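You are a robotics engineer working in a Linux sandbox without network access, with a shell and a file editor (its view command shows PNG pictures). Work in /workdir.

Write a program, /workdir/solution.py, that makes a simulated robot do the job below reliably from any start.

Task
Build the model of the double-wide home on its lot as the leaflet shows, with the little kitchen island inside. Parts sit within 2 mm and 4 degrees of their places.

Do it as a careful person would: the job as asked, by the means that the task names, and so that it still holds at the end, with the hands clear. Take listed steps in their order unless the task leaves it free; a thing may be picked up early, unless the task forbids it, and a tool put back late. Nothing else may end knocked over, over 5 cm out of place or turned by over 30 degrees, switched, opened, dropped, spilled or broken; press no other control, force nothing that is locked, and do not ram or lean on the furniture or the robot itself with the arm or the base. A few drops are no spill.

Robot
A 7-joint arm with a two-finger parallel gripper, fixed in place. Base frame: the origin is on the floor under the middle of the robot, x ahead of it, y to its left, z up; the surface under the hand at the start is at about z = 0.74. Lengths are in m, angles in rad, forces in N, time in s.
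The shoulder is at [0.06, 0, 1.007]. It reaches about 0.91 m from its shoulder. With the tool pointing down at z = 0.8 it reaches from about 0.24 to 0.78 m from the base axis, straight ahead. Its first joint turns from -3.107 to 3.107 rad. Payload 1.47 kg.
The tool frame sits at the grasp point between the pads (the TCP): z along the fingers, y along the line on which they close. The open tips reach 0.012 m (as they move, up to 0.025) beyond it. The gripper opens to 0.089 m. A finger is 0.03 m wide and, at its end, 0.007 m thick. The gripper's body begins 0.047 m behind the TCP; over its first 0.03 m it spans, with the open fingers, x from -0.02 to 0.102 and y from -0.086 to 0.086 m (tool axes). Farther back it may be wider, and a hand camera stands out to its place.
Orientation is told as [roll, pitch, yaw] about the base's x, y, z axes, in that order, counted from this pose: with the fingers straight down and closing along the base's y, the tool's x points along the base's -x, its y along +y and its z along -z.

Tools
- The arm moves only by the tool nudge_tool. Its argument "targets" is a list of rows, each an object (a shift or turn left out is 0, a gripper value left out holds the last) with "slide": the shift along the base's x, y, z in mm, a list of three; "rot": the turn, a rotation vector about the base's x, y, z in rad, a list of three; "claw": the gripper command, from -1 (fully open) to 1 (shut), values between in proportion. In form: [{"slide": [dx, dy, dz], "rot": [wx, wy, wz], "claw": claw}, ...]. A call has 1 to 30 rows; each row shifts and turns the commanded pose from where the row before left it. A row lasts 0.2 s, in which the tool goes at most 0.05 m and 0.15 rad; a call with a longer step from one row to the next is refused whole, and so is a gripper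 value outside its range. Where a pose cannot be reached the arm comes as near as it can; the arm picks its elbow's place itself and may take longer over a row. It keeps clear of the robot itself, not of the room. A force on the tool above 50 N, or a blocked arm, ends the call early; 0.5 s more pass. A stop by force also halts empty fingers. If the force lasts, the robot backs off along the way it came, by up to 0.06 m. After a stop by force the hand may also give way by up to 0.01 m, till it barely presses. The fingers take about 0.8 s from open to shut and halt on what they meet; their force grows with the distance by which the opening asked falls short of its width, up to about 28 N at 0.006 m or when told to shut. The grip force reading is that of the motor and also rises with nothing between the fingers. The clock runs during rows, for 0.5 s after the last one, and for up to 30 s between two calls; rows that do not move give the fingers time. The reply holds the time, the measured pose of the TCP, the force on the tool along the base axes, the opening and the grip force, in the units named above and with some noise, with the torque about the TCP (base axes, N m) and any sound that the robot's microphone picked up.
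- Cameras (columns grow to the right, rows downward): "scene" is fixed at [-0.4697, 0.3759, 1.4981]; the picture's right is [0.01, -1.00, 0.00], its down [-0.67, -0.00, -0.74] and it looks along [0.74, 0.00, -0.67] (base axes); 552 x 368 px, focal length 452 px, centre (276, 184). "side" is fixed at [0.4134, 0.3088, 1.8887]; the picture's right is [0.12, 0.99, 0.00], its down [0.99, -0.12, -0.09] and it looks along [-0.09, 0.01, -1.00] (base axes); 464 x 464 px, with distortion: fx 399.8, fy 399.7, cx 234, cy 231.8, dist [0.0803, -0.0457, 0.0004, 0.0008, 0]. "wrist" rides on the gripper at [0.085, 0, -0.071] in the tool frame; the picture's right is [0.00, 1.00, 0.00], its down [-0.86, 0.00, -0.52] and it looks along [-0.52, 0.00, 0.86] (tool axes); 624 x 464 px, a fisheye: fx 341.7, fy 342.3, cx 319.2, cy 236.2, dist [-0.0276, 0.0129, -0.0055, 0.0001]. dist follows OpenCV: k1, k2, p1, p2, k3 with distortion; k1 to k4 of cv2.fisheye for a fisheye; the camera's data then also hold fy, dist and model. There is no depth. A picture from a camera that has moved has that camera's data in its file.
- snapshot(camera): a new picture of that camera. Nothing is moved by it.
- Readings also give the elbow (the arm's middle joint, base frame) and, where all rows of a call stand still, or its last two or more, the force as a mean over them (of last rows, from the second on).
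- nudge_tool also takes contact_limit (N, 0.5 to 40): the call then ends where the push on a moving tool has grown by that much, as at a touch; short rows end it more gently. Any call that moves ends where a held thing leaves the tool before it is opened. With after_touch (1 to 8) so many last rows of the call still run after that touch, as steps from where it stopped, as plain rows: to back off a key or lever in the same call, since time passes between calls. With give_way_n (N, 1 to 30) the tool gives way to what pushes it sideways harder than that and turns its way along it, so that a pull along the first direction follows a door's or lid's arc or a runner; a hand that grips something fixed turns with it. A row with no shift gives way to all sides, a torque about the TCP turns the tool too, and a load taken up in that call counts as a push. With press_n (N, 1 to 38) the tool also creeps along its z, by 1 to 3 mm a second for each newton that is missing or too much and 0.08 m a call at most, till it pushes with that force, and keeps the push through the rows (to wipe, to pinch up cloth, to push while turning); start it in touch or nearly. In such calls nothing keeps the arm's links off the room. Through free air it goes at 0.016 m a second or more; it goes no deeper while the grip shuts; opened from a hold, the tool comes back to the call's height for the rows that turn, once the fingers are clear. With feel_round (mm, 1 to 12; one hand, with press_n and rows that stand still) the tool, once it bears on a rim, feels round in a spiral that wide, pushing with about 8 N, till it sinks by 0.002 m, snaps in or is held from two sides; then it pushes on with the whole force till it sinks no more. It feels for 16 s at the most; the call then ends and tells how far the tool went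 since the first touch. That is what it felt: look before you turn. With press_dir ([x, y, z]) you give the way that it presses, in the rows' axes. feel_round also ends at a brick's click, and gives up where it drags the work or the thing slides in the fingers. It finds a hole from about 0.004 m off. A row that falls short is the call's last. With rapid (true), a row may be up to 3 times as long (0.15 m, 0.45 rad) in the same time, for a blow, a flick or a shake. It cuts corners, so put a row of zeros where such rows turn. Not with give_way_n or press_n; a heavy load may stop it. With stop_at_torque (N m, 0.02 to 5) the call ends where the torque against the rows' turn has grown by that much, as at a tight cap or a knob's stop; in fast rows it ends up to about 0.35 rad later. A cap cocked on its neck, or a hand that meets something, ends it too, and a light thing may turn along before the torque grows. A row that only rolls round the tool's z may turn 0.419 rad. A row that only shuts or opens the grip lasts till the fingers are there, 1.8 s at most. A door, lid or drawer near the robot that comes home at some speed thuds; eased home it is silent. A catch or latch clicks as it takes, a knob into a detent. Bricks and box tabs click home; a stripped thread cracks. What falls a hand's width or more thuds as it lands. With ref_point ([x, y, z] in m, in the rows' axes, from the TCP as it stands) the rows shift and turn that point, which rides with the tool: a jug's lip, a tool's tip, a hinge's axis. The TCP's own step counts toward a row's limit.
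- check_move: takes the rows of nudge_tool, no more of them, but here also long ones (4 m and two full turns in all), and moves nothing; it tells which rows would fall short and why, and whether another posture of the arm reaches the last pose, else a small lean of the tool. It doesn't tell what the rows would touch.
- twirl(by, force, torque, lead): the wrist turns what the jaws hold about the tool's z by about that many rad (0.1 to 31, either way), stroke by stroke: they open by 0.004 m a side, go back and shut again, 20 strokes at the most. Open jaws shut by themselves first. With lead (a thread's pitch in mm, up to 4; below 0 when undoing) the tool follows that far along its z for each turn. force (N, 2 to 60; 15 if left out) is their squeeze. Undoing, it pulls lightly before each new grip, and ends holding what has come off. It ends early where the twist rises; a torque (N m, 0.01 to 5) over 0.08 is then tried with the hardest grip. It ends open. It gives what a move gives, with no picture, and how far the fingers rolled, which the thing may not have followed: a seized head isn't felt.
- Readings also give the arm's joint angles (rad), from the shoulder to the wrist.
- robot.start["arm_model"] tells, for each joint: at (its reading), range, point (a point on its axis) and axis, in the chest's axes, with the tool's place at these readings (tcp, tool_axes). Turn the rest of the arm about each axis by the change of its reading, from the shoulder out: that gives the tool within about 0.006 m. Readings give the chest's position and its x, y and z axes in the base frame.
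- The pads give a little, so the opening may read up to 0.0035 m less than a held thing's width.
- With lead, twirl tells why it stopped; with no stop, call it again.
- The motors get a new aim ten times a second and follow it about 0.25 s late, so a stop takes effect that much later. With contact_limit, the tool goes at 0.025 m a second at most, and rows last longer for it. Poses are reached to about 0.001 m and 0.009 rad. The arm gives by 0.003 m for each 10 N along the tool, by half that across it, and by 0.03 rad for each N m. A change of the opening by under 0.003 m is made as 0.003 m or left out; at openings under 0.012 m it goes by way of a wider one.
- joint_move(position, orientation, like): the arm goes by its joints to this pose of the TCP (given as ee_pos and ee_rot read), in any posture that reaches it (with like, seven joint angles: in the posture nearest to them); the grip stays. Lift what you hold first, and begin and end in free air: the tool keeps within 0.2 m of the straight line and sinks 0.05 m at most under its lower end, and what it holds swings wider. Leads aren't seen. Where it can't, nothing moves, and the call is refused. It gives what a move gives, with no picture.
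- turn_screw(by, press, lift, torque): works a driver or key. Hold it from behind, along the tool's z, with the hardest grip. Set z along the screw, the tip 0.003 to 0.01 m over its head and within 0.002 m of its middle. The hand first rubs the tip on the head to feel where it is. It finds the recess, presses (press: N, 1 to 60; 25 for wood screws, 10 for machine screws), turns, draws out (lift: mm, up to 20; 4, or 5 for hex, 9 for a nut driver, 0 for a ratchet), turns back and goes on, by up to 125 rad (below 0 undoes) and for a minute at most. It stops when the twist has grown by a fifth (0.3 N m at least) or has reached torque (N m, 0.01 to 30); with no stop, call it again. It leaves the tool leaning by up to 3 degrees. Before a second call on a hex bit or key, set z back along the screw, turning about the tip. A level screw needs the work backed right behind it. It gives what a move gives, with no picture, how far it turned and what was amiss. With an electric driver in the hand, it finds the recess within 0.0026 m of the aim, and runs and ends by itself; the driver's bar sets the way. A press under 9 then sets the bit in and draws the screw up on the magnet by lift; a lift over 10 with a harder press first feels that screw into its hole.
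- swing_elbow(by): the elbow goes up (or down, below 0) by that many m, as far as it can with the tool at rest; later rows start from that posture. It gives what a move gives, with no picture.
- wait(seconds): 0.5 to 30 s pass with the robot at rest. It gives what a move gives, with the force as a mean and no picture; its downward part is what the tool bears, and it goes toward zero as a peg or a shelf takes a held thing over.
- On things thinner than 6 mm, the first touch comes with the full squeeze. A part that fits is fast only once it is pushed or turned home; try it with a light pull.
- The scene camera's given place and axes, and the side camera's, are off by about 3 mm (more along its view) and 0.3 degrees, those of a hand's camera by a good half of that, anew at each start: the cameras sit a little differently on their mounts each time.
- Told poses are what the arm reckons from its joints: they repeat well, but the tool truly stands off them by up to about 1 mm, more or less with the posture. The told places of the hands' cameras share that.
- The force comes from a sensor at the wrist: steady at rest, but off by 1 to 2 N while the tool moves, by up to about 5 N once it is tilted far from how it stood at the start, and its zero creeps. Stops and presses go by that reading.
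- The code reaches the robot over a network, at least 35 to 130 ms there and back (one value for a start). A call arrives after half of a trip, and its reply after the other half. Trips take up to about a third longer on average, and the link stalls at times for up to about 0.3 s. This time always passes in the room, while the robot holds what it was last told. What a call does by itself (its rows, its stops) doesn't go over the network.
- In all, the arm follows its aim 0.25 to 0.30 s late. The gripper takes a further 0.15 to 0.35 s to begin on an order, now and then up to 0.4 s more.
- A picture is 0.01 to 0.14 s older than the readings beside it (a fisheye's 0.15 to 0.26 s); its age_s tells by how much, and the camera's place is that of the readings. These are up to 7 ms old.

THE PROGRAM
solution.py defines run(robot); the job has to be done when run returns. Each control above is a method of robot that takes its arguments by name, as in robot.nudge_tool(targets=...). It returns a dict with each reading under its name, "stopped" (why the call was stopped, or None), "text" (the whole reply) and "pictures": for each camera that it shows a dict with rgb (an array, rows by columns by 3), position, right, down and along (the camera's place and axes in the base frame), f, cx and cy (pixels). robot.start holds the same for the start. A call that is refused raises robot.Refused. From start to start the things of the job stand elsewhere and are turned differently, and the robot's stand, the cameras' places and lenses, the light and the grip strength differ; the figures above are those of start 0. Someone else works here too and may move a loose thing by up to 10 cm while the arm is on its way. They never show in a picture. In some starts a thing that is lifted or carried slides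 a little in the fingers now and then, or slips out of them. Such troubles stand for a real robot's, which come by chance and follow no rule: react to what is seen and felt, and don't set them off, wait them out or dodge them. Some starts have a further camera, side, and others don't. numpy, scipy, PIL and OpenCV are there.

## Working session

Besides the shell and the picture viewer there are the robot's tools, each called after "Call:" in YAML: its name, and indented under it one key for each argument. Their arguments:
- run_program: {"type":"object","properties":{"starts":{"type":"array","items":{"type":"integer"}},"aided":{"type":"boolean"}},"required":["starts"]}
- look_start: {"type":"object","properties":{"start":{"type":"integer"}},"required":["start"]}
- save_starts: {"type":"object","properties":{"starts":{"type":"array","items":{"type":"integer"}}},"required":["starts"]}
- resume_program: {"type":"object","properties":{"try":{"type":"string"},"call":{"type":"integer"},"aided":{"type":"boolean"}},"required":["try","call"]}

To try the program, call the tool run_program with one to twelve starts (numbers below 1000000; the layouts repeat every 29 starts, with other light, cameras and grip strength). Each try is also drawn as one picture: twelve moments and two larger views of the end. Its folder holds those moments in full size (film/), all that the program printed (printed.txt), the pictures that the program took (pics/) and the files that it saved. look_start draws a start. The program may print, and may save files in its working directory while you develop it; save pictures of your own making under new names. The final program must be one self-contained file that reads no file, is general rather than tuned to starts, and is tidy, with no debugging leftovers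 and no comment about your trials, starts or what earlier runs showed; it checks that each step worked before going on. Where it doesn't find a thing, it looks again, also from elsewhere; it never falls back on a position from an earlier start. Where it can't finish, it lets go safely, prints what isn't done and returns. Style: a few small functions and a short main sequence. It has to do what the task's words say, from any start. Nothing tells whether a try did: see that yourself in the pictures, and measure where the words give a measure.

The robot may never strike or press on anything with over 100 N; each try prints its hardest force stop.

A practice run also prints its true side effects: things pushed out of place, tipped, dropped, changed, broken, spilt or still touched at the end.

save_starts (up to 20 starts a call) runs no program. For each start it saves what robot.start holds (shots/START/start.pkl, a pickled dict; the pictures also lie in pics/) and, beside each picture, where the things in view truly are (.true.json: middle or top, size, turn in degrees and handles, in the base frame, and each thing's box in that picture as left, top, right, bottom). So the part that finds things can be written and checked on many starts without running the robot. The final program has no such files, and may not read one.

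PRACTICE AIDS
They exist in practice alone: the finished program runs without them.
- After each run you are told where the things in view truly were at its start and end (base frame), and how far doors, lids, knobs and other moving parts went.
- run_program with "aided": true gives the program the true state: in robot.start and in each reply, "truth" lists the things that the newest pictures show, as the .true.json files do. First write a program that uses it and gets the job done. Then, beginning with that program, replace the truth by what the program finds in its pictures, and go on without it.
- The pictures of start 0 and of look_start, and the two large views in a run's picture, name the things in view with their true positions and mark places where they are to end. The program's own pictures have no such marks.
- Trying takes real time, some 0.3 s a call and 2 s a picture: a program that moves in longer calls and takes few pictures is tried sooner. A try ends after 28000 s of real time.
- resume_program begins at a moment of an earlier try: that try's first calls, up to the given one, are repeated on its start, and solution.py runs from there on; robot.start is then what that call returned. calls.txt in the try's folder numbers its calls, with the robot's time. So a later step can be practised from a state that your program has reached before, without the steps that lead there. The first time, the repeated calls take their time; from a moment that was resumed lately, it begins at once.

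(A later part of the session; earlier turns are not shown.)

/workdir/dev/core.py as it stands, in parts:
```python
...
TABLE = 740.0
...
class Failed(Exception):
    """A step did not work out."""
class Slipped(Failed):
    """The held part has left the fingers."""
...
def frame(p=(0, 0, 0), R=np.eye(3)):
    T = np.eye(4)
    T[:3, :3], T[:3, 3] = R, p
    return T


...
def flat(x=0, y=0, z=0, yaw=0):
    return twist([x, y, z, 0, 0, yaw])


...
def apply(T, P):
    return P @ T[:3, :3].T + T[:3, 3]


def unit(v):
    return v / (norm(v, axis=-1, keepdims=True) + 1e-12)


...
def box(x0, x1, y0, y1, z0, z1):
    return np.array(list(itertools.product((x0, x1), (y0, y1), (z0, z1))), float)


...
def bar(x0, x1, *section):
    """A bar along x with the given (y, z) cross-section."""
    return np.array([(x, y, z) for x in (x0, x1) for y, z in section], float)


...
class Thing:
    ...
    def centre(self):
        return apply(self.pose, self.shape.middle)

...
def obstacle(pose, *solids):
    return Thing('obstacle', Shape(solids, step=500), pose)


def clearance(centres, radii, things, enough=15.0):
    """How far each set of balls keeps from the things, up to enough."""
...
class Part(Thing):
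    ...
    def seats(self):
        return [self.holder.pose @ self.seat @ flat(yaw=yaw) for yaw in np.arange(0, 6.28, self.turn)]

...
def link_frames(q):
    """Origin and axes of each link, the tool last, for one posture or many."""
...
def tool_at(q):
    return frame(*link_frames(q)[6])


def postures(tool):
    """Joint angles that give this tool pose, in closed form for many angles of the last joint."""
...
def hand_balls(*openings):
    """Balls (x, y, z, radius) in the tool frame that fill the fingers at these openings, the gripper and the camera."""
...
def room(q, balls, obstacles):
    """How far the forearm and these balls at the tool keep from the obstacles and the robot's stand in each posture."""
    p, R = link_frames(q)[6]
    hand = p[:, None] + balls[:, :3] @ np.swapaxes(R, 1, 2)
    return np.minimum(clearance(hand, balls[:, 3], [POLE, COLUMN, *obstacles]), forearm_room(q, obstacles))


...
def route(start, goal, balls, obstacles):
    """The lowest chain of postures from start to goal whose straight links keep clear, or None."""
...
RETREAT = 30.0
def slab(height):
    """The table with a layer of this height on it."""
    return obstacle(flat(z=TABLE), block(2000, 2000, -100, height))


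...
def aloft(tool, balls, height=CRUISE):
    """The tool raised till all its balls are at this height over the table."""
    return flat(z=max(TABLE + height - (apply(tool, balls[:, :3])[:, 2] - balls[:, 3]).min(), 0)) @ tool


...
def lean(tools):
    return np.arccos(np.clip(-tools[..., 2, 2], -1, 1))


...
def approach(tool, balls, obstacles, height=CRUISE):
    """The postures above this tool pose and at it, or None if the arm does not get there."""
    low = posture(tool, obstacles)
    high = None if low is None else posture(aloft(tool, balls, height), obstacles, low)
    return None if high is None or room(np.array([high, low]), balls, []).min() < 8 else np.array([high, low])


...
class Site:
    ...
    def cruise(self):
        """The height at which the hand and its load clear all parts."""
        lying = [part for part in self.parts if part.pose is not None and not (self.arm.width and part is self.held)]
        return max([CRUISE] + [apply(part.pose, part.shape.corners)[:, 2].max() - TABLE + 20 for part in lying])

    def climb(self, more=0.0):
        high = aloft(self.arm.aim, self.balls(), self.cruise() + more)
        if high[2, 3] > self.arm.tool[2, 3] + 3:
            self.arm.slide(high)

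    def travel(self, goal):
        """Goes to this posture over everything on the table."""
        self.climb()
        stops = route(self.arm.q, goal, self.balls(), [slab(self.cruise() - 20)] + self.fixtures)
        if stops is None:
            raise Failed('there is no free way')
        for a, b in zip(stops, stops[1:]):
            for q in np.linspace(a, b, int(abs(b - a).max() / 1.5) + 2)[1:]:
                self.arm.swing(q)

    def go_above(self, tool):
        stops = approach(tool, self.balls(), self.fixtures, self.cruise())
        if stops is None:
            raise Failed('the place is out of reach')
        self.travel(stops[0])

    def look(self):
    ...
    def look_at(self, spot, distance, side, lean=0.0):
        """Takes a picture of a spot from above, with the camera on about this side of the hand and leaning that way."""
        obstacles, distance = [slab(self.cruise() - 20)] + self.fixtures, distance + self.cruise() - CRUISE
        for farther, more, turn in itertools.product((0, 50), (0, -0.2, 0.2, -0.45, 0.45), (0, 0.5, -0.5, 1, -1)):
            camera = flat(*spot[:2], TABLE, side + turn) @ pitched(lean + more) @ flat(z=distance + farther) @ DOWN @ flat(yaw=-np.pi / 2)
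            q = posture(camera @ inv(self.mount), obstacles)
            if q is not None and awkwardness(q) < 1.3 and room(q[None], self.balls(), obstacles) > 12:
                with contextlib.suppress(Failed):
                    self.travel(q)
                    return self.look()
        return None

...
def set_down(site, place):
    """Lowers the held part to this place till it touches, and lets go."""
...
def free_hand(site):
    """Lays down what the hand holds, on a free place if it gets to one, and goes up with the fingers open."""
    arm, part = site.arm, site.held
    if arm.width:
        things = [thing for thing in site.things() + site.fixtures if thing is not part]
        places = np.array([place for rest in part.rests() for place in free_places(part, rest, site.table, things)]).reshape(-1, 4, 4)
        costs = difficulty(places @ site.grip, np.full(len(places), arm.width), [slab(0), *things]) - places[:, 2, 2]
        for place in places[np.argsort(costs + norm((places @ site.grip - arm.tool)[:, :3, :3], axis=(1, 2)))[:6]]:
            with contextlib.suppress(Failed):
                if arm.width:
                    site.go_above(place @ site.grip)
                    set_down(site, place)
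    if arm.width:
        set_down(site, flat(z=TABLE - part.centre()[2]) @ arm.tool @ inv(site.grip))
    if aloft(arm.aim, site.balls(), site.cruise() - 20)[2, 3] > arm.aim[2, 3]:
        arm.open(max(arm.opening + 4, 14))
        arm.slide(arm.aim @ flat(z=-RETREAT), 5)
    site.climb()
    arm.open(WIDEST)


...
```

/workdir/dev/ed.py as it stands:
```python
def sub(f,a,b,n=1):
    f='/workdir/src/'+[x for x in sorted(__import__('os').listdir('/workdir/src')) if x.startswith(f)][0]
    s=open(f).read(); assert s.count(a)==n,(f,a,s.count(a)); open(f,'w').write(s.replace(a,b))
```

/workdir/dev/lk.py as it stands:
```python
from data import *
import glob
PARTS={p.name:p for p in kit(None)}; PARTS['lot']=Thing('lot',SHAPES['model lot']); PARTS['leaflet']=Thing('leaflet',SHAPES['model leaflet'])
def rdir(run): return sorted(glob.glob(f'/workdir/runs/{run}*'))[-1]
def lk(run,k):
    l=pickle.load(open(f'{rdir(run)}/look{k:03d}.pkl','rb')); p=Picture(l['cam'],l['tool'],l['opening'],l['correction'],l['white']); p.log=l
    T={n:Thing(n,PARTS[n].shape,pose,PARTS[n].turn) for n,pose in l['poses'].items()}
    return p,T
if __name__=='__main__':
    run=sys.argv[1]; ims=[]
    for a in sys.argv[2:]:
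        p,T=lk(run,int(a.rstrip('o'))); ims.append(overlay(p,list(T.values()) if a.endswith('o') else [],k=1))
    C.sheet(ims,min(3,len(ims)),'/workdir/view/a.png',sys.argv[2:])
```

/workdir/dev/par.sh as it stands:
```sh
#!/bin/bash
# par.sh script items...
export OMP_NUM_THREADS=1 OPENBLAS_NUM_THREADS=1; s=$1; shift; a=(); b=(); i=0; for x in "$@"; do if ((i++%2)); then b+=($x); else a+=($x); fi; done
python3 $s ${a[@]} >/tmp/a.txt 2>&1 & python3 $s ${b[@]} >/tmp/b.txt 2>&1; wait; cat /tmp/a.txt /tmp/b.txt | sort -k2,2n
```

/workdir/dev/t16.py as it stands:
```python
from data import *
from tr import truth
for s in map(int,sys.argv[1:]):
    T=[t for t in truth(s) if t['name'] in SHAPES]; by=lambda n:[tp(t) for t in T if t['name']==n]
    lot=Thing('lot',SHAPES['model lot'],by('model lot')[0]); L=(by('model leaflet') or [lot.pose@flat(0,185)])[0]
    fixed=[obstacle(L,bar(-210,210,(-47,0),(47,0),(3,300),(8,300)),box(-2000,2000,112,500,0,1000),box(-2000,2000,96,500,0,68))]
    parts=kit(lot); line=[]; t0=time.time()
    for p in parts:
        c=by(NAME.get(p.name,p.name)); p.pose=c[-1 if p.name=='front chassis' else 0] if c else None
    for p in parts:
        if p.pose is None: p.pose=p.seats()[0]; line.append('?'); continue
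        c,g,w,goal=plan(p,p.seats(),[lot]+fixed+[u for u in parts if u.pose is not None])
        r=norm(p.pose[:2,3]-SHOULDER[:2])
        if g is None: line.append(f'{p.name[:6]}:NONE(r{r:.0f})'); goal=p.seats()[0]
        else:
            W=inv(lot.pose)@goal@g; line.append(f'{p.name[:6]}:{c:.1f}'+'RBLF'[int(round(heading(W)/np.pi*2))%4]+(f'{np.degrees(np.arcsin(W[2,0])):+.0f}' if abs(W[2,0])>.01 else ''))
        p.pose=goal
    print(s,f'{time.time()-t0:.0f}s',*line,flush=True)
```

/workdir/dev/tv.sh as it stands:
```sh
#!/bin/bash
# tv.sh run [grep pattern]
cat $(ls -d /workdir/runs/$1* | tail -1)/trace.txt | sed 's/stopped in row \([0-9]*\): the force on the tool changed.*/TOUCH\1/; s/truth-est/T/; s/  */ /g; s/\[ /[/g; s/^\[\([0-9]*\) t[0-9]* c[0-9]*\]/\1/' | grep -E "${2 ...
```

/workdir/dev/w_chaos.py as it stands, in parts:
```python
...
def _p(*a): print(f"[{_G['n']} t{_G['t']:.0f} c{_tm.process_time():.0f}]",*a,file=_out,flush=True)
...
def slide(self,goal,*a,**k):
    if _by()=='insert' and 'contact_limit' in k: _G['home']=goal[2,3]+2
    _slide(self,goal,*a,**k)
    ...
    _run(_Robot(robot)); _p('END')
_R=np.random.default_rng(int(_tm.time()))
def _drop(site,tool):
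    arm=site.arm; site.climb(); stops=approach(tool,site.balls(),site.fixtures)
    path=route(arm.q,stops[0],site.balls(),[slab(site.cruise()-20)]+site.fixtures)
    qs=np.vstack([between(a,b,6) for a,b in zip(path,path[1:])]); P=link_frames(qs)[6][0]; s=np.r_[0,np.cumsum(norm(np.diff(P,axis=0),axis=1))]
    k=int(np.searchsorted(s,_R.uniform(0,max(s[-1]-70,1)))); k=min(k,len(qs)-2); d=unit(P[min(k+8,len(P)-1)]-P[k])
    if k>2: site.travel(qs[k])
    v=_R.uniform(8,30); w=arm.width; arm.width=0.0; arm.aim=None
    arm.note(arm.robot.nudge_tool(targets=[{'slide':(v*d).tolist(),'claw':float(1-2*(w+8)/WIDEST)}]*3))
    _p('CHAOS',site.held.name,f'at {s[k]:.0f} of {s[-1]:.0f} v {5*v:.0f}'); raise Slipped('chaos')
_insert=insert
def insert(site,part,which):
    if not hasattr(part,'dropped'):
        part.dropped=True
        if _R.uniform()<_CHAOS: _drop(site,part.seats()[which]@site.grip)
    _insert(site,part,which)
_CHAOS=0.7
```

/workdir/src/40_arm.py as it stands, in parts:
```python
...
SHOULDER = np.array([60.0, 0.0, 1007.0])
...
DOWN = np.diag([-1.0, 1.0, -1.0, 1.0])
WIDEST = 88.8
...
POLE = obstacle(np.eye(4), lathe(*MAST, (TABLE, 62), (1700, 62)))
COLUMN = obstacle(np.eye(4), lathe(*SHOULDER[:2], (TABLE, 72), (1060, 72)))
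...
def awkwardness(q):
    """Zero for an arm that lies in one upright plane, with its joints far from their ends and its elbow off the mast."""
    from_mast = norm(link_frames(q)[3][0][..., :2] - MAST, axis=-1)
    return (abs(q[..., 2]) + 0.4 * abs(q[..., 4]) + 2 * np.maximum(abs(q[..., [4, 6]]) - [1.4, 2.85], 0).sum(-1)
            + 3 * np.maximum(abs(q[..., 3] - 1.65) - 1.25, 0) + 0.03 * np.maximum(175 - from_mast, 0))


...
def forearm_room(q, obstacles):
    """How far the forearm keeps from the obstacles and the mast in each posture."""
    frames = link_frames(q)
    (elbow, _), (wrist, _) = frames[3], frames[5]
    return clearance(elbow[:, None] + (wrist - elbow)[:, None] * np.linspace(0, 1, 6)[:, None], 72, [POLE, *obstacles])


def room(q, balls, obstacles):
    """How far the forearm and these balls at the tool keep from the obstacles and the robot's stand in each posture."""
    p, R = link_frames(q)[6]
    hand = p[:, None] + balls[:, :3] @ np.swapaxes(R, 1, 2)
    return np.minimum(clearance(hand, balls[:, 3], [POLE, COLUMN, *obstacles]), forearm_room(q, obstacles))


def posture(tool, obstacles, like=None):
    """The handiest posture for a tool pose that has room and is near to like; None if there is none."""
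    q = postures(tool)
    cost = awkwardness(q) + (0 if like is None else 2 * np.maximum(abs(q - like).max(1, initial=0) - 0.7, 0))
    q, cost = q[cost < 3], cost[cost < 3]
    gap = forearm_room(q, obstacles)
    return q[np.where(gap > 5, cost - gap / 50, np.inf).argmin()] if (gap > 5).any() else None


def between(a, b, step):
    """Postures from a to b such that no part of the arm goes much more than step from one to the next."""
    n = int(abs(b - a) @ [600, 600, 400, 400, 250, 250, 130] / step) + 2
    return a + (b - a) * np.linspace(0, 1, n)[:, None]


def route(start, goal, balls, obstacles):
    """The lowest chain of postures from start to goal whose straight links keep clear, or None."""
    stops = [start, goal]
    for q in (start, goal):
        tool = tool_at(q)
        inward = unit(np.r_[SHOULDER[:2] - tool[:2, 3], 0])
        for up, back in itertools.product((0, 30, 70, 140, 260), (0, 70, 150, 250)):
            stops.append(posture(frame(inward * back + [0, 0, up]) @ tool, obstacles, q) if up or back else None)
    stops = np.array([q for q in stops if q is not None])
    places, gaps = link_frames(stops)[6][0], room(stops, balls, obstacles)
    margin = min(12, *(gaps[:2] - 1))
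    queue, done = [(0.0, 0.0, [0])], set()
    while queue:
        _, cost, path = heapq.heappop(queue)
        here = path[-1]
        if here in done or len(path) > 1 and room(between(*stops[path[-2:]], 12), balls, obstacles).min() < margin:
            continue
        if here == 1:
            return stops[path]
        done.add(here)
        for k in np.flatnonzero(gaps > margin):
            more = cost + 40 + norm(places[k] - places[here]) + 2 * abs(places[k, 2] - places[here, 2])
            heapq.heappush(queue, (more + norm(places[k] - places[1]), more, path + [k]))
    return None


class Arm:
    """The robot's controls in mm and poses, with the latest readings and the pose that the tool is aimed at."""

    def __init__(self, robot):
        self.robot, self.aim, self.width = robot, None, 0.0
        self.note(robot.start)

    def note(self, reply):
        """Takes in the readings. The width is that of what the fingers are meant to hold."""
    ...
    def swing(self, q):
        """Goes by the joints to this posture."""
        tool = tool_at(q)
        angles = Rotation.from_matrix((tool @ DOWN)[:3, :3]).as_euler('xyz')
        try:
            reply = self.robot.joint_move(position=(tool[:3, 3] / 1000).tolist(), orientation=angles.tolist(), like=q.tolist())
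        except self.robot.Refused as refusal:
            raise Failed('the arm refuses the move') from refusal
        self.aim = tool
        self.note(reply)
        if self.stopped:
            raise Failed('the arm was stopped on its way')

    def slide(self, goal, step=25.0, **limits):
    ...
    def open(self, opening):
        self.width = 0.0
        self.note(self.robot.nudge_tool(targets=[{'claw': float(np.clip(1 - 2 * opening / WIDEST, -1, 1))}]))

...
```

```bash
cd /workdir/dev; cat > v.py <<'EOF'
from lk import *
p,T=lk('021_start103',219); p2,_=lk('021_start103',220); L=T['leaflet'].pose
fixed=[obstacle(L,bar(-210,210,(-47,0),(47,0),(3,300),(8,300)),box(-2000,2000,112,500,0,1000),box(-2000,2000,96,500,0,68))]
tool=p.tool.copy(); tool[:3,3]=[84.4,429.6,879.1]
Q=postures(tool); qa=Q[norm(Q-p.log['q'],axis=1).argmin()]; print(qa)
balls=hand_balls(88.7); st=route(qa,p2.log['q'],balls,[slab(95)]+fixed); print(st)
for q in np.linspace(st[0],st[-1],13):
    F=link_frames(q); print(q,apply(inv(L),F[6][0]).round(),apply(inv(L),F[5][0]).round(),room(q[None],balls,fixed),np.degrees(lean(tool_at(q))).round())
EOF
python3 v.py; cat kin.py | head -30
```

```text
[ 1.38  0.71  0.8   2.25  1.54 -1.51 -0.37]
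[[ 1.38  0.71  0.8   2.25  1.54 -1.51 -0.37]
 [ 0.5  -0.23  0.04  2.45  0.11  1.05 -2.61]
 [ 0.52  0.25  0.04  1.89  0.09  1.12 -2.57]]
[ 1.38  0.71  0.8   2.25  1.54 -1.51 -0.37] [-303. -280.  139.] [-393. -513.  203.] [-11.81] 60.0
[ 1.31  0.68  0.74  2.22  1.42 -1.29 -0.55] [-317. -227.  120.] [-386. -459.  209.] [15.] 55.0
[ 1.24  0.64  0.67  2.19  1.3  -1.08 -0.74] [-328. -175.  111.] [-371. -406.  218.] [15.] 51.0
[ 1.16  0.6   0.61  2.16  1.18 -0.86 -0.92] [-332. -126.  110.] [-349. -354.  229.] [15.] 49.0
[ 1.09  0.56  0.55  2.13  1.06 -0.64 -1.1 ] [-329.  -82.  114.] [-319. -306.  243.] [15.] 48.0
[ 1.02  0.52  0.48  2.1   0.93 -0.42 -1.29] [-315.  -46.  121.] [-282. -262.  259.] [15.] 46.0
[ 0.95  0.48  0.42  2.07  0.81 -0.2  -1.47] [-290.  -19.  128.] [-239. -224.  277.] [8.97] 43.0
[ 0.88  0.44  0.36  2.04  0.69  0.02 -1.66] [-253.   -2.  133.] [-191. -193.  297.] [-15.44] 39.0
[ 0.8   0.4   0.29  2.01  0.57  0.24 -1.84] [-204.    4.  137.] [-139. -169.  319.] [-24.58] 34.0
[ 0.73  0.36  0.23  1.98  0.45  0.46 -2.02] [-144.   -3.  140.] [ -83. -153.  342.] [-27.38] 27.0
[ 0.66  0.33  0.17  1.95  0.33  0.68 -2.21] [-73. -23. 145.] [ -26. -146.  367.] [-17.98] 19.0
[ 0.59  0.29  0.1   1.92  0.21  0.9  -2.39] [  3. -58. 153.] [  32. -148.  393.] [-23.22] 11.0
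[ 0.52  0.25  0.04  1.89  0.09  1.12 -2.57] [  81. -108.  167.] [  89. -159.  420.] [15.] 8.0
import numpy as np
from scipy.spatial.transform import Rotation as Rot
SHOULDER=np.array([.06,0,1.007])
LINKS=[(0,0,0),(-90,0,0),(90,0,.293),(90,.0525,0),(90,.0775,.3425),(90,0,0),(-90,.076,.247)]
LO=np.array([-3.054,-2.024,-3.054,-.052,-3.054,-1.658,-3.054]);HI=np.array([3.054,2.059,3.054,3.159,3.054,3.106,3.054])
def rx(a):
    c,s=np.cos(a),np.sin(a); o=np.ones_like(c); z=0*o
    return np.stack([o,z,z,z,c,-s,z,s,c],-1).reshape(*np.shape(a),3,3)
def rz(a):
    c,s=np.cos(a),np.sin(a); o=np.ones_like(c); z=0*o
    return np.stack([c,-s,z,s,c,z,z,z,o],-1).reshape(*np.shape(a),3,3)
def fk(q):
    q=np.array(q,float); q[...,3]=np.pi-q[...,3]
    R=np.eye(3); p=SHOULDER; out=[]
    for i,(al,a,d) in enumerate(LINKS):
        p=p+R[...,0]*a; R=R@rx(np.radians(al))@rz(q[...,i]); p=p+R[...,2]*d; out.append((p,R))
    return out
def wrap(a): return (a+np.pi)%(2*np.pi)-np.pi
def ik(p,R,q7):
    q7=np.tile(q7,2); side=np.repeat([1,-1],len(q7)//2)
    R6=R@np.swapaxes(rx(-np.pi/2)@rz(q7),1,2)
    W=p-.247*R[:,2]-.076*R6[:,:,0]
    v=np.einsum('nji,nj->ni',R6,SHOULDER-W)
    a,b=np.hypot(.0525,.293),np.hypot(.0775,.3425)
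    with np.errstate(invalid='ignore'):
        q4=np.arccos((a*a+b*b-(v*v).sum(1))/(2*a*b))-np.arctan2(.0525,.293)-np.arctan2(.0775,.3425)
        v5=(rz(-q4)@[-.0525,-.293,0]-[.0775,-.3425,0])@rx(np.pi/2)
        q6=np.arcsin(v5[:,2]/np.hypot(v[:,0],v[:,1])); q6=np.where(side>0,q6,np.pi-q6)-np.arctan2(v[:,1],v[:,0])
    R56=rx(np.pi/2)@rz(q6); u=np.einsum('nij,nj->ni',R56,v)
    q5=np.arctan2(v5[:,1],v5[:,0])-np.arctan2(u[:,1],u[:,0])
```

```bash
cd /workdir/dev; ./tv.sh 021_start102 'FAIL|CHAOS|SIGHT|PLAN|REFUS|STOCKED|PRESS 5.5 \{.f' | cut -c1-170 | head -64;  ./tv.sh 021_start103 | awk '$1>=560 && $1<=587' | cut -c1-150
```

```text
27 PLAN back chassis 2.7 w12 at [-0. 0. 31.] lean 0/0 head 90 to [-0. 0. 1.] [385. 330. 752.]
60 PLAN front chassis 1.7 w12 at [-0. 0. 31.] lean 0/0 head 90 to [-0. 0. 1.] [350. 288. 752.]
79 CHAOS front chassis at 75 of 278 v 94
79 FAILED chaos
90 SIGHT front chassis 0.61 T [-1. -1. 0.6] yaw -0.3 tilt 9/9
101 SIGHT front chassis 0.60 T [-1.1 -0.9 0.3] yaw -0.4 tilt 9/9
101 STOCKED ['front chassis'] missing []
101 PLAN front chassis 1.9 w12 at [0. 0. 29.] lean 9/0 head -90 to [-0. -0. 1.] [350. 288. 751.]
128 PRESS 5.5 {'feel_round': 4} from 17.0 to 0.2 [-0.8 -0.7]
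133 PLAN grey section 1.6 w4.0 at [0. 4. 37.7] lean 0/0 head -90 to [0. -0. 1.] [386. 329. 764.]
150 CHAOS grey section at 133 of 475 v 82
150 FAILED chaos
162 SIGHT grey section 0.53 T [-0.8 -0.7 0.3] yaw -0.1 tilt 90/90
173 SIGHT grey section 0.50 T [-0.8 -0.6 -0.1] yaw -0.1 tilt 90/90
173 STOCKED ['grey section'] missing []
173 PLAN grey section 7.1 w4.0 at [-0. 5.1 47.1] lean 50/40 head 90 to [-0. -0. 1.] [386. 329. 763.]
173 PLAN grey section 7.0 w4.0 at [-0. 5.1 47.1] lean 50/40 head 90 to [-0. -0. 1.] [174. 450. 740.]
201 PLAN grey section 1.6 w4.0 at [0. 4. 37.7] lean 0/0 head -90 to [-0. -0. 1.] [386. 329. 763.]
235 PLAN cream section 0.8 w4.0 at [-0. 0. 37.7] lean 0/0 head 90 to [0. 0. 1.] [351. 288. 764.]
252 CHAOS cream section at 54 of 354 v 43
252 FAILED chaos
263 SIGHT cream section 0.64 T [-0.4 -0.9 0.2] yaw -0.1 tilt 0/0
274 SIGHT cream section 0.63 T [-0.6 -0.9 0.3] yaw -0.1 tilt 0/0
274 STOCKED ['cream section'] missing []
274 PLAN cream section 0.8 w4.0 at [-0. 0. 37.7] lean 0/0 head 90 to [0. 0. 1.] [351. 288. 763.]
306 PLAN island 2.5 w35.9 at [0. 0. 28.4] lean 0/0 head -90 to [0. -0. 1.] [319. 313. 769.]
317 FAILED the island is not where it was
332 SIGHT island 0.60 T [-1.1 -0.4 -0.3] yaw 0.4 tilt 0/2
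343 SIGHT island 0.69 T [-0.9 -0.1 -0.1] yaw 0.2 tilt 0/1
343 STOCKED ['island'] missing []
343 PLAN island 2.4 w35.9 at [-0. 0. 28.4] lean 0/0 head 90 to [-0. 0. 1.] [319. 313. 769.]
360 CHAOS island at 252 of 394 v 52
360 FAILED chaos
371 SIGHT island 0.56 T [-1.1 -1. -0.4] yaw 0.4 tilt 0/1
382 SIGHT island 0.68 T [-1.1 -1. -0.3] yaw 0.4 tilt 0/1
382 STOCKED ['island'] missing []
382 PLAN island 3.3 w35.9 at [-0. 4. 28.4] lean 0/0 head 90 to [0. 0. 1.] [320. 314. 768.]
391 FAILED the hand met something on its way
405 STOCKED ['island'] missing []
405 PLAN island 4.4 w35.9 at [0. 4. 34.4] lean 0/0 head -90 to [-0. -0. 1.] [320. 314. 768.]
436 PLAN chimney roof 1.6 w14.0 at [0. -2. 48.1] lean 0/0 head -90 to [0. -0. 1.] [386. 330. 798.]
468 PLAN cooler roof 2.1 w18.0 at [-0. -9.3 45.8] lean 10/10 head 90 to [-0. 0. 1.] [350. 288. 797.]
486 CHAOS cooler roof at 109 of 215 v 76
486 FAILED chaos
497 SIGHT cooler roof 0.65 T [-0.3 -0.2 1. ] yaw -0.3 tilt 4/4
508 SIGHT cooler roof 0.68 T [-0.4 -0.4 -0. ] yaw -0.3 tilt 4/4
508 STOCKED ['cooler roof'] missing []
508 PLAN cooler roof 2.4 w18.0 at [-0. -9.3 45.8] lean 12/10 head 90 to [-0. 0. 1.] [349. 288. 798.]
539 PLAN ridge cap 1.7 w18.0 at [-22. 0. 41.1] lean 0/0 head 0 to [0. -0. 1.] [368. 310. 806.]
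576 PLAN porch 4.2 w57.8 at [-0. 19.5 27.3] lean 10/10 head -90 to [0. 0. 1.] [342. 232. 752.]
596 CHAOS porch at 141 of 420 v 126
596 FAILED chaos
607 SIGHT porch 0.67 T [-0.4 -1. -0.2] yaw -0.4 tilt 11/10
618 SIGHT porch 0.72 T [-0.3 -0.8 -0. ] yaw -0.3 tilt 11/10
618 STOCKED ['porch'] missing []
618 PLAN porch 2.2 w57.8 at [-0. -3. 26.1] lean 11/10 head 90 to [-0. -0. 1.] [342. 232. 751.]
645 PRESS 5.5 {'feel_round': 4} from 7.1 to -0.1 [-1.1 -0.5]
650 PLAN stairway 3.0 w30.0 at [-0. -7. 27.8] lean 0/0 head 90 to [0. -0. 1.] [321. 207. 752.]
669 CHAOS stairway at 381 of 569 v 99
669 FAILED chaos
680 SIGHT stairway 0.58 T [-1.1 -0.6 0.4] yaw 0.7 tilt 0/3
694 SIGHT stairway 0.67 T [-1.2 -0.5 0.4] yaw 0.3 tilt 0/0
694 STOCKED ['stairway'] missing []
694 PLAN stairway inf 
564 look 116 sight INHAND [-1.4 -0.6 -0.3] tilt 2
564 fit:sight_building lot+7 0.75 sh0.14 [-1. -1. -0.1] [6. -3. -4.] T [-1.8 -1.9 -0.2] yaw 0.1 tilt 0/0
564 fit:sight_load ridge cap+0 0.63 sh0.19 [-0.2 1.2 -0. ] [-1. -0. 1.] T [-0.3 -2.2 0.3] yaw -0.2 tilt 2/0
564 fit:sight_load ridge cap+0 0.75 sh0.19 [3.1 1.2 0.3] [-1. -15. 1.] T [1.8 -4.1 0.2] yaw -0.2 tilt 2/1
568 look 117 sight INHAND [-0.7 -0.9 -0.1] tilt 3
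568 fit:sight_building lot+7 0.81 sh0.12 [-0.3 -0.2 0.3] [6. -3. -1.] T [-1.8 -1.7 -0.5] yaw 0.2 tilt 0/0
568 fit:sight_load ridge cap+0 0.75 sh0.15 [0. -0.2 -0. ] [0. 0. -1.] T [1.2 -3.7 -0.1] yaw 0.3 tilt 3/0
568 fit:sight_load ridge cap+0 0.78 sh0.15 [0.9 -0.3 -0.5] [0. 17. -1.] T [2.3 -4.6 -0.2] yaw 0.2 tilt 3/1
571 look 118 sight INHAND [-0.7 -0.9 -0.2] tilt 3
571 fit:sight_building lot+7 0.80 sh0.12 [-0.2 -0.4 0.2] [6. -3. 0.] T [-1.8 -1.7 -0.4] yaw 0.2 tilt 0/0
571 fit:sight_load ridge cap+0 0.72 sh0.15 [-0.1 0. -0. ] [-0. -0. -0.] T [1.2 -3.6 0. ] yaw 0.3 tilt 3/0
571 fit:sight_load ridge cap+0 0.78 sh0.15 [1.1 -0.1 -1.1] [0. 2. -1.] T [2.1 -4.4 -1.1] yaw 0.2 tilt 3/0
573 nudge [-0.16 -0.05 -24. ] 0 -> [419.5 284.9 863.2] F [0. 0.6 0.5] op 18.0 TOUCH11
574 PRESS 5.5 {} from 15.5 to 13.1 [0.2 0. ]
575 nudge [0 0 0] 0 -> [419.1 284.9 852.6] F [0. 1.1 1. ] op 18.0 stopped in row 5: it sank and bears again, or is held from two sides uch: [-0.0009, 
575 PRESS 5.5 {'feel_round': 4} from 13.1 to 4.9 [-0.6 0. ]
576 PRESS 9 {} from 4.9 to 4.8 [0.1 0.2]
579 look 119 sight INHAND [-1.6 -0.2 -2.6] tilt 4
579 fit:sight_building lot+7 0.77 sh0.12 [-0. -0.4 0.3] [6. -3. -0.] T [-1.6 -1.8 -0.5] yaw 0.2 tilt 0/0
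579 fit:sight_load ridge cap+0 0.62 sh0.15 [-0. 0.1 0. ] [-0. -0. -4.] T [2.2 -3.8 2.4] yaw -0.3 tilt 4/1
579 fit:sight_load ridge cap+0 0.83 sh0.15 [-1.7 -0.1 -1.8] [0. -61. 1.] T [-0.1 -1.4 -0.6] yaw -0.1 tilt 4/4
581 nudge [-0.15 -0.05 -24. ] 0 -> [417.3 286. 846.8] F [-0.1 0.6 0.5] op 18.0 TOUCH18
582 PRESS 5.5 {} from 0.7 to 0.6 [0.2 0.2]
583 PRESS 9 {} from 0.6 to 0.6 [0.1 0.1]
584 nudge [0 0 0] 0.37 -> [417.4 286.1 846.8] F [0.1 0.7 -0.2] op 27.9 
587 look 120 check_seat 
587 fit:sight_building lot+7 0.77 sh0.12 [-0.4 -0.4 0.2] [6. -2. -1.] T [-1.8 -1.7 -0.4] yaw 0.2 tilt 0/0
587 fit:check_seat ridge cap+0 0.89 sh0.17 [0.4 0.1 0.6] [-2. 1. 4.] T [-0.6 -0.6 -0.3] yaw 0.0 tilt 0/0
587 PLAN porch 2.0 w57.8 at [-0. 9. 26.4] lean 0/0 head 90 to [0. 0. 1.] [404. 195. 753.]
```

```bash
cd /workdir/dev; ./tv.sh 021_start102 | awk '$1>=382 && $1<=436' | grep -v sight_ | cut -c1-150; python3 lk.py 021_start102 75o 77o 78 82o 133o 134
```

```text
382 look 82 look_at 
382 SIGHT island 0.68 T [-1.1 -1. -0.3] yaw 0.4 tilt 0/1
382 STOCKED ['island'] missing []
382 PLAN island 3.3 w35.9 at [-0. 4. 28.4] lean 0/0 head 90 to [0. 0. 1.] [320. 314. 768.]
383 nudge [0 0 0] -0.03 -> [271.1 428.1 879.9] F [-0.2 0.1 -0.2] op 46.5 
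387 look 83 sight 
387 fit:is_there island+0 0.86 sh0.44 [0. 0.3 -0. ] [-0. -0. -11.] T [-1.1 -1.4 -0.5] yaw 1.0 tilt 0/0
390 look 84 sight 
390 fit:is_there island+0 0.82 sh0.45 [-0.1 -0.5 -0. ] [-0. -0. 3.] T [-1.1 -0.9 -0.5] yaw 0.8 tilt 0/0
391 nudge [0.02 -0.48 -30. ] 0 -> [252.4 441.9 775.2] F [-1.5 0.2 0.8] op 46.5 TOUCH7
391 FAILED the hand met something on its way
392 nudge [0 0 0] -0.14 -> [252.4 441.8 775.2] F [-0.4 0.3 -0.4] op 50.4 
395 nudge [0 0 0] -1.0 -> [252.3 440.9 877.9] F [-0.4 0.3 -0.3] op 88.8 
395 STOCK
398 look 85 look_at 
402 look 86 look_at 
405 look 87 look_at 
405 fit:is_there grey section+0 0.85 sh0.62 [-0.3 0.3 -0. ] [0. 0. -1.] T [-0.7 -0. 0.5] yaw 0.1 tilt 0/0
405 fit:is_there cream section+0 0.75 sh0.41 [-0.1 -0. -0. ] [0. 0. -1.] T [-1.1 -0.2 0.6] yaw 0.0 tilt 0/0
405 fit:is_there island+0 0.82 sh0.53 [0.2 0.1 -0. ] [0. 0. 5.] T [-1.3 -1. -0.5] yaw 0.6 tilt 0/0
405 fit:is_there porch+0 0.89 sh0.79 [0. -0. 0.] [-0. -0. 0.] T [-0.8 -0. -0. ] yaw -0.2 tilt 0/0
405 fit:is_there stairway+0 0.76 sh0.79 [-0.2 0.1 -0. ] [0. -0. 1.] T [-0.6 -0.7 -0. ] yaw 1.0 tilt 0/0
405 STOCKED ['island'] missing []
405 PLAN island 4.4 w35.9 at [0. 4. 34.4] lean 0/0 head -90 to [-0. -0. 1.] [320. 314. 768.]
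406 nudge [0 0 0] -0.03 -> [280.6 427.1 907. ] F [-0.3 0.3 -0.5] op 46.0 
409 look 88 sight 
409 fit:is_there island+0 0.79 sh0.45 [0. -0.1 -0. ] [-0. -0. 13.] T [-1.3 -0.9 -0.5] yaw -0.2 tilt 0/0
412 look 89 sight 
412 fit:is_there island+0 0.81 sh0.45 [-0.4 -0.2 -0. ] [0. -0. -4.] T [-1. -0.6 -0.5] yaw 0.0 tilt 0/0
415 look 90 sight 
415 fit:is_there island+0 0.83 sh0.45 [-0. -0.2 -0. ] [0. -0. -1.] T [-1. -0.4 -0.5] yaw 0.1 tilt 0/0
416 nudge [0 0 0] 1.0 -> [252.4 442. 773.9] F [-0.1 -0.2 0.8] op 36.1 
422 look 91 sight INHAND [-0.3 0.4 -1.1] tilt 0
422 fit:sight cream section+0 0.87 sh0.57 [-0.2 0.2 0.1] [0. 1. -1.] T [-1.3 -0.3 0.6] yaw 0.0 tilt 0/0
425 look 92 sight INHAND [-0.5 0.3 -0.3] tilt 0
425 fit:sight cream section+0 0.83 sh0.46 [-0.1 0. 0. ] [1. 0. 1.] T [-1.1 -0.1 0.4] yaw -0.1 tilt 0/0
428 look 93 sight INHAND [-0.5 0.3 -0.3] tilt 0
428 fit:sight cream section+0 0.83 sh0.46 [-0. 0.1 -0. ] [1. 0. 0.] T [-1.1 -0.2 0.4] yaw -0.1 tilt 0/0
431 PRESS 5.5 {} from -0.4 to -0.5 [0.3 0.3]
432 PRESS 9 {} from -0.5 to -0.5 [0.1 0.2]
433 nudge [0 0 0] -0.04 -> [315.5 310.1 802.9] F [-0.4 0.2 -0.3] op 46.0 
436 look 94 check_seat 
436 fit:check_seat island+0 0.69 sh0.45 [0. -1. -0.2] [-17. 0. -2.] T [-1.1 -0.4 -0.1] yaw -0.0 tilt 0/1
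436 PLAN chimney roof 1.6 w14.0 at [0. -2. 48.1] lean 0/0 head -90 to [0. -0. 1.] [386. 330. 798.]
```

View /workdir/view/a.png

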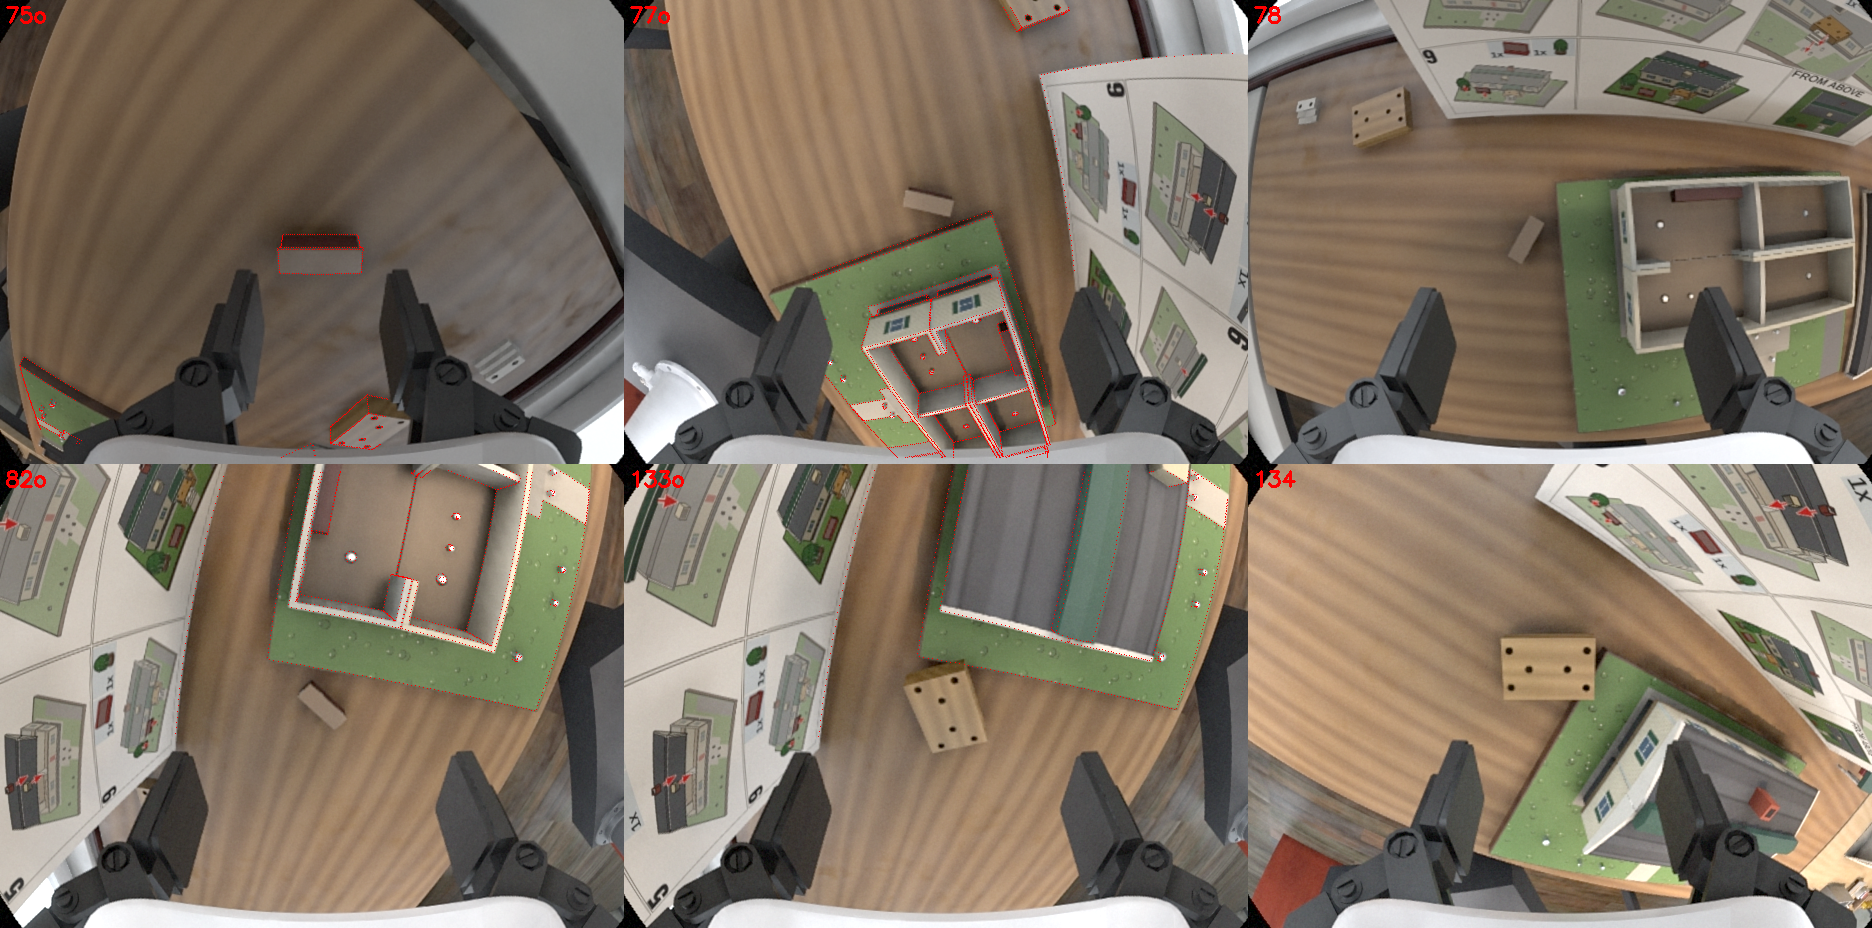

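```bash
cd /workdir/dev; python3 - <<'EOF'
from ed import sub
sub('40','''    return (abs(q[..., 2]) + 0.4 * abs(q[..., 4]) + 2 * np.maximum(abs(q[..., [4, 6]]) - [1.4, 2.85], 0).sum(-1)
            + 3 * np.maximum(abs(q[..., 3] - 1.65) - 1.25, 0) + 0.03 * np.maximum(175 - from_mast, 0))
''','''    near_ends = np.maximum(abs(q[..., 3:] - [1.65, 0, 0.75, 0]) - [1.25, 1.4, 1.85, 2.85], 0) @ [3, 2, 2, 2]
    return abs(q[..., 2]) + 0.4 * abs(q[..., 4]) + near_ends + 0.03 * np.maximum(175 - from_mast, 0)
''')
sub('40','''    """How far the forearm keeps from the obstacles and the mast in each posture."""''','''    """How far the forearm keeps from the obstacles in each posture."""''')
sub('40','72, [POLE, *obstacles])','72, obstacles)')
sub('40','''    """How far the forearm and these balls at the tool keep from the obstacles and the robot's stand in each posture."""
    p, R = link_frames(q)[6]
    hand = p[:, None] + balls[:, :3] @ np.swapaxes(R, 1, 2)
    return np.minimum(clearance(hand, balls[:, 3], [POLE, COLUMN, *obstacles]), forearm_room(q, obstacles))
''','''    """For each posture, how far the forearm and these balls at the tool keep from the robot's stand and from each obstacle."""
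    p, R = link_frames(q)[6]
    hand, radii = p[:, None] + balls[:, :3] @ np.swapaxes(R, 1, 2), balls[:, 3]
    gaps = [np.minimum(clearance(hand, radii, [one]), forearm_room(q, [one])) for one in (POLE, *obstacles)]
    return np.stack([clearance(hand, radii, [COLUMN]), *gaps], 1)
''')
sub('40','gap = forearm_room(q, obstacles)','gap = forearm_room(q, [POLE, *obstacles])')
s=open('/workdir/src/40_arm.py').read(); i=s.index('def route'); j=s.index('class Arm')
s=s[:i]+'''def route(start, goal, balls, obstacles):
    """The lowest chain of postures from start to goal whose straight links keep clear, or None.

    Only near its ends may it be as close to an obstacle as they are.
    """
    stops, ways = [start, goal], [(0, 0), (70, 0), (150, 0), (250, 0), (70, 70), (70, -70), (130, 130), (130, -130)]
    for q, up, (back, aside) in itertools.product((start, goal), (0, 30, 70, 140, 260), ways):
        x, y = unit(SHOULDER[:2] - tool_at(q)[:2, 3])
        stops.append(posture(flat(x * back - y * aside, y * back + x * aside, up) @ tool_at(q), obstacles, q) if up or back else None)
    stops = np.array([q for q in stops if q is not None])
    places, ends = link_frames(stops)[6][0], room(stops[:2], balls, obstacles)

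    def is_clear(q):
        away = norm(link_frames(q)[6][0][:, None] - places[:2], axis=2)
        return (room(q, balls, obstacles) >= (ends - 1 + away[..., None] / 25).min(1).clip(max=12)).all(1)

    queue, done, free = [(0.0, 0.0, [0])], set(), np.flatnonzero(is_clear(stops))
    while queue:
        _, cost, path = heapq.heappop(queue)
        here = path[-1]
        if here in done or len(path) > 1 and not is_clear(between(*stops[path[-2:]], 12)).all():
            continue
        if here == 1:
            return stops[path]
        done.add(here)
        for k in free:
            more = cost + 40 + norm(places[k] - places[here]) + 2 * abs(places[k, 2] - places[here, 2])
            heapq.heappush(queue, (more + norm(places[k] - places[1]), more, path + [k]))
    return None


'''+s[j:]
open('/workdir/src/40_arm.py','w').write(s)
sub('40','''        """Goes by the joints to this posture."""
        tool = tool_at(q)
        angles = Rotation.from_matrix((tool @ DOWN)[:3, :3]).as_euler('xyz')
        try:
            reply = self.robot.joint_move(position=(tool[:3, 3] / 1000).tolist(), orientation=angles.tolist(), like=q.tolist())
        except self.robot.Refused as refusal:
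            raise Failed('the arm refuses the move') from refusal
        self.aim = tool
        self.note(reply)
        if self.stopped:
            raise Failed('the arm was stopped on its way')
''','''        """Goes straight by the joints to this posture, in shorter steps where a long one is refused."""
        tool, span, reply = tool_at(q), abs(q - self.q).max(), None
        angles = Rotation.from_matrix((tool @ DOWN)[:3, :3]).as_euler('xyz')
        if span < 1.5:
            with contextlib.suppress(self.robot.Refused):
                reply = self.robot.joint_move(position=(tool[:3, 3] / 1000).tolist(), orientation=angles.tolist(), like=q.tolist())
        if reply is None and span > 0.3:
            self.swing((self.q + q) / 2)
            return self.swing(q)
        if reply is None:
            raise Failed('the arm refuses the move')
        self.aim = tool
        self.note(reply)
        if self.stopped or abs(q - self.q).max() > span / 2 + 0.1:
            raise Failed('the arm did not get there')
''')
sub('60','''        for a, b in zip(stops, stops[1:]):
            for q in np.linspace(a, b, int(abs(b - a).max() / 1.5) + 2)[1:]:
                self.arm.swing(q)

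    def go_above(self, tool):
        stops = approach(tool, self.balls(), self.fixtures, self.cruise())
        if stops is None:
            raise Failed('the place is out of reach')
        self.travel(stops[0])
''','''        for q in stops[1:]:
            self.arm.swing(q)

    def go_above(self, tool):
        """Goes to above this tool pose. A load is carried along the lawn, not over the house."""
        stops = approach(tool, self.balls(), self.fixtures, self.cruise())
        if stops is None:
            raise Failed('the place is out of reach')
        lot, high = self.lot.pose, tool_at(stops[0])
        here, there = (inv(lot) @ self.arm.tool)[:2, 3], (inv(lot) @ high)[:2, 3]
        turnings = np.clip([here[0], there[0]], -190, 190)
        for x in turnings if self.arm.width and np.ptp(turnings) > 60 else []:
            q = posture(frame(lot[:3, :2] @ ([x, -50] - there)) @ high, self.fixtures, stops[0])
            if q is not None and norm([x, -50] - there) > 40 and room(q[None], self.balls(), self.fixtures).min() > 12:
                self.travel(q)
        self.travel(stops[0])
''')
sub('60','room(q[None], self.balls(), obstacles) > 12','room(q[None], self.balls(), obstacles).min() > 12')
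sub('70','''    if arm.width:
        set_down(site, flat(z=TABLE - part.centre()[2]) @ arm.tool @ inv(site.grip))
    if aloft(arm.aim, site.balls(), site.cruise() - 20)[2, 3] > arm.aim[2, 3]:
        arm.open(max(arm.opening + 4, 14))
        arm.slide(arm.aim @ flat(z=-RETREAT), 5)
    site.climb()
''','''    if arm.width:
        pose = arm.tool @ inv(site.grip)
        set_down(site, flat(z=TABLE - apply(pose, part.shape.corners)[:, 2].min()) @ pose)
    site.climb()
''')
sub('70','''    arm, part = site.arm, site.held
    if arm.width:
        things =''','''    arm, part = site.arm, site.held
    if not arm.width and aloft(arm.aim, site.balls(), site.cruise() - 20)[2, 3] > arm.aim[2, 3]:
        arm.open(max(arm.opening + 4, 14))
        arm.slide(arm.aim @ flat(z=-RETREAT), 5)
    if arm.width:
        things =''')
EOF
python3 build.py
cat >> w_log.py <<'EOF'
_swing=Arm.swing
def swing(self,q):
    a=self.q
    try: _swing(self,q)
    finally:
        if abs(q-self.q).max()>0.06: _p('   SWING off',a,q,self.q)
Arm.swing=swing
EOF
python3 - <<'EOF'
s=open('/workdir/dev/w_chaos.py').read(); i=s.index('_R=np.random')
open('/workdir/dev/chaos_tail.py','w').write('''_R=np.random.default_rng(int(_tm.time()))
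_CHAOS=0.7
class _Rec(Exception): pass
def _drop(site,tool):
    arm=site.arm; site.climb(); q0=arm.q; path=[q0]; real=arm.swing
    def fake(q): path.append(q); arm.q=q
    arm.swing=fake
    try: site.go_above(tool)
    finally: del arm.swing; arm.q=q0
    segs=[between(a,b,6) for a,b in zip(path,path[1:])]; qs=np.vstack(segs); P=link_frames(qs)[6][0]; s=np.r_[0,np.cumsum(norm(np.diff(P,axis=0),axis=1))]
    k=int(np.searchsorted(s,_R.uniform(0,max(s[-1]-30,1)))); k=min(k,len(qs)-2); n=0
    for seg in segs:
        if n+len(seg)<=k+1: arm.swing(seg[-1]); n+=len(seg)
        else: break
    f=(k-n)/len(seg); d=unit(P[min(k+8,n+len(seg)-1)]-P[k])
    if k-n>2: arm.swing(qs[k])
    v=_R.uniform(15,45)*max(np.sin(np.pi*f),.1); w=arm.width; arm.width=0.0; arm.aim=None
    arm.note(arm.robot.nudge_tool(targets=[{'slide':(v*d).tolist(),'claw':float(1-2*(w+8)/WIDEST)}]*2))
    _p('CHAOS',site.held.name,f'at {s[k]:.0f} of {s[-1]:.0f} v {5*v:.0f} lot-frame',apply(inv(site.lot.pose),arm.tool[:3,3]).round()); raise Slipped('chaos')
_insert=insert
def insert(site,part,which):
    if not hasattr(part,'dropped'):
        part.dropped=True
        if _R.uniform()<_CHAOS: _drop(site,part.seats()[which]@site.grip)
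    _insert(site,part,which)
''')
EOF
sed -i 's/c,g,w,goal=plan(p,p.seats(),\[lot\]+fixed+\[u for u in parts if u.pose is not None\])/c,g,w,goal=plan(p,p.seats(),[lot]+fixed+[u for u in parts if u.pose is not None and u is not p])/' t16.py; python3 v.py | head -5; ./par.sh t16.py $(seq 0 28) | sort -n | cut -c1-220
```

```text
[ 1.38  0.71  0.8   2.25  1.54 -1.51 -0.37]
[[ 1.38  0.71  0.8   2.25  1.54 -1.51 -0.37]
 [ 0.52 -0.62 -0.    2.75  0.09  1.13 -2.61]
 [ 0.52  0.25  0.04  1.89  0.09  1.12 -2.57]]
[ 1.38  0.71  0.8   2.25  1.54 -1.51 -0.37] [-303. -280.  139.] [-393. -513.  203.] [[ 15.   -11.81  15.  ]] 60.0
                                        ~~~~~~~~~~~~~~~^^^
                                        ~~~~~~~~~~~~~~~^^^
    lot=Thing('lot',SHAPES['model lot'],by('model lot')[0]); L=(by('model leaflet') or [lot.pose@flat(0,185)])[0]
    lot=Thing('lot',SHAPES['model lot'],by('model lot')[0]); L=(by('model leaflet') or [lot.pose@flat(0,185)])[0]
  File "/workdir/dev/t16.py", line 5, in <module>
  File "/workdir/dev/t16.py", line 5, in <module>
IndexError: list index out of range
IndexError: list index out of range
Traceback (most recent call last):
Traceback (most recent call last):
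```

```bash
cd /workdir/dev; cat tr.py | head -20; sed -i "s/^    lot=Thing/    if not by('model lot'): print(s,'no lot'); continue\n    lot=Thing/" t16.py; ./par.sh t16.py $(seq 0 28) | sort -n | cut -c1-220
```

```text
import pickle,json,glob,cv2,numpy as np,collections
def truth(s):
    th={}
    for f in glob.glob(f'shots/{s}/pics/*.true.json'):
        for t in [q for q in json.load(open(f))['things'] if 'yaw' in q]: th[(t['name'],tuple(t['centre']))]=t
    return list(th.values())
if __name__=='__main__':
  by=collections.defaultdict(list)
  for s in range(29):
    th=truth(s)
    lot=[t for t in th if t['name']=='model lot'][0]
    a=np.radians(lot['yaw']);
    if s==12: a-=np.pi
    R=np.array([[np.cos(a),np.sin(a)],[-np.sin(a),np.cos(a)]])
    for t in th:
        p=R@(np.array(t['centre'][:2])-lot['centre'][:2])
        by[t['name']].append((s,np.round(p*1000).astype(int).tolist(),int((t['yaw']-np.degrees(a)+180)%360-180),t['tilt'],t['size'],round(np.hypot(t['centre'][0]-.06,t['centre'][1]),2), {k:v for k,v in t.items() if k not in('name','centre','size','yaw','tilt','foot_top_z','box')}))
  for n,l in by.items():
    print(n,len(l),set(tuple(x[4]) for x in l),set(x[3] for x in l),l[0][6])
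    print('   ',' '.join(f"{x[0]}:{x[1][0]},{x[1][1]},{x[2]}" for x in l))
0 no lot
1 no lot
2 no lot
3 no lot
4 no lot
5 no lot
6 no lot
7 no lot
8 no lot
9 no lot
10 no lot
11 no lot
12 no lot
13 no lot
14 no lot
15 no lot
16 no lot
17 no lot
18 no lot
19 no lot
20 no lot
21 no lot
22 no lot
23 no lot
24 no lot
25 no lot
26 no lot
27 no lot
28 no lot
```

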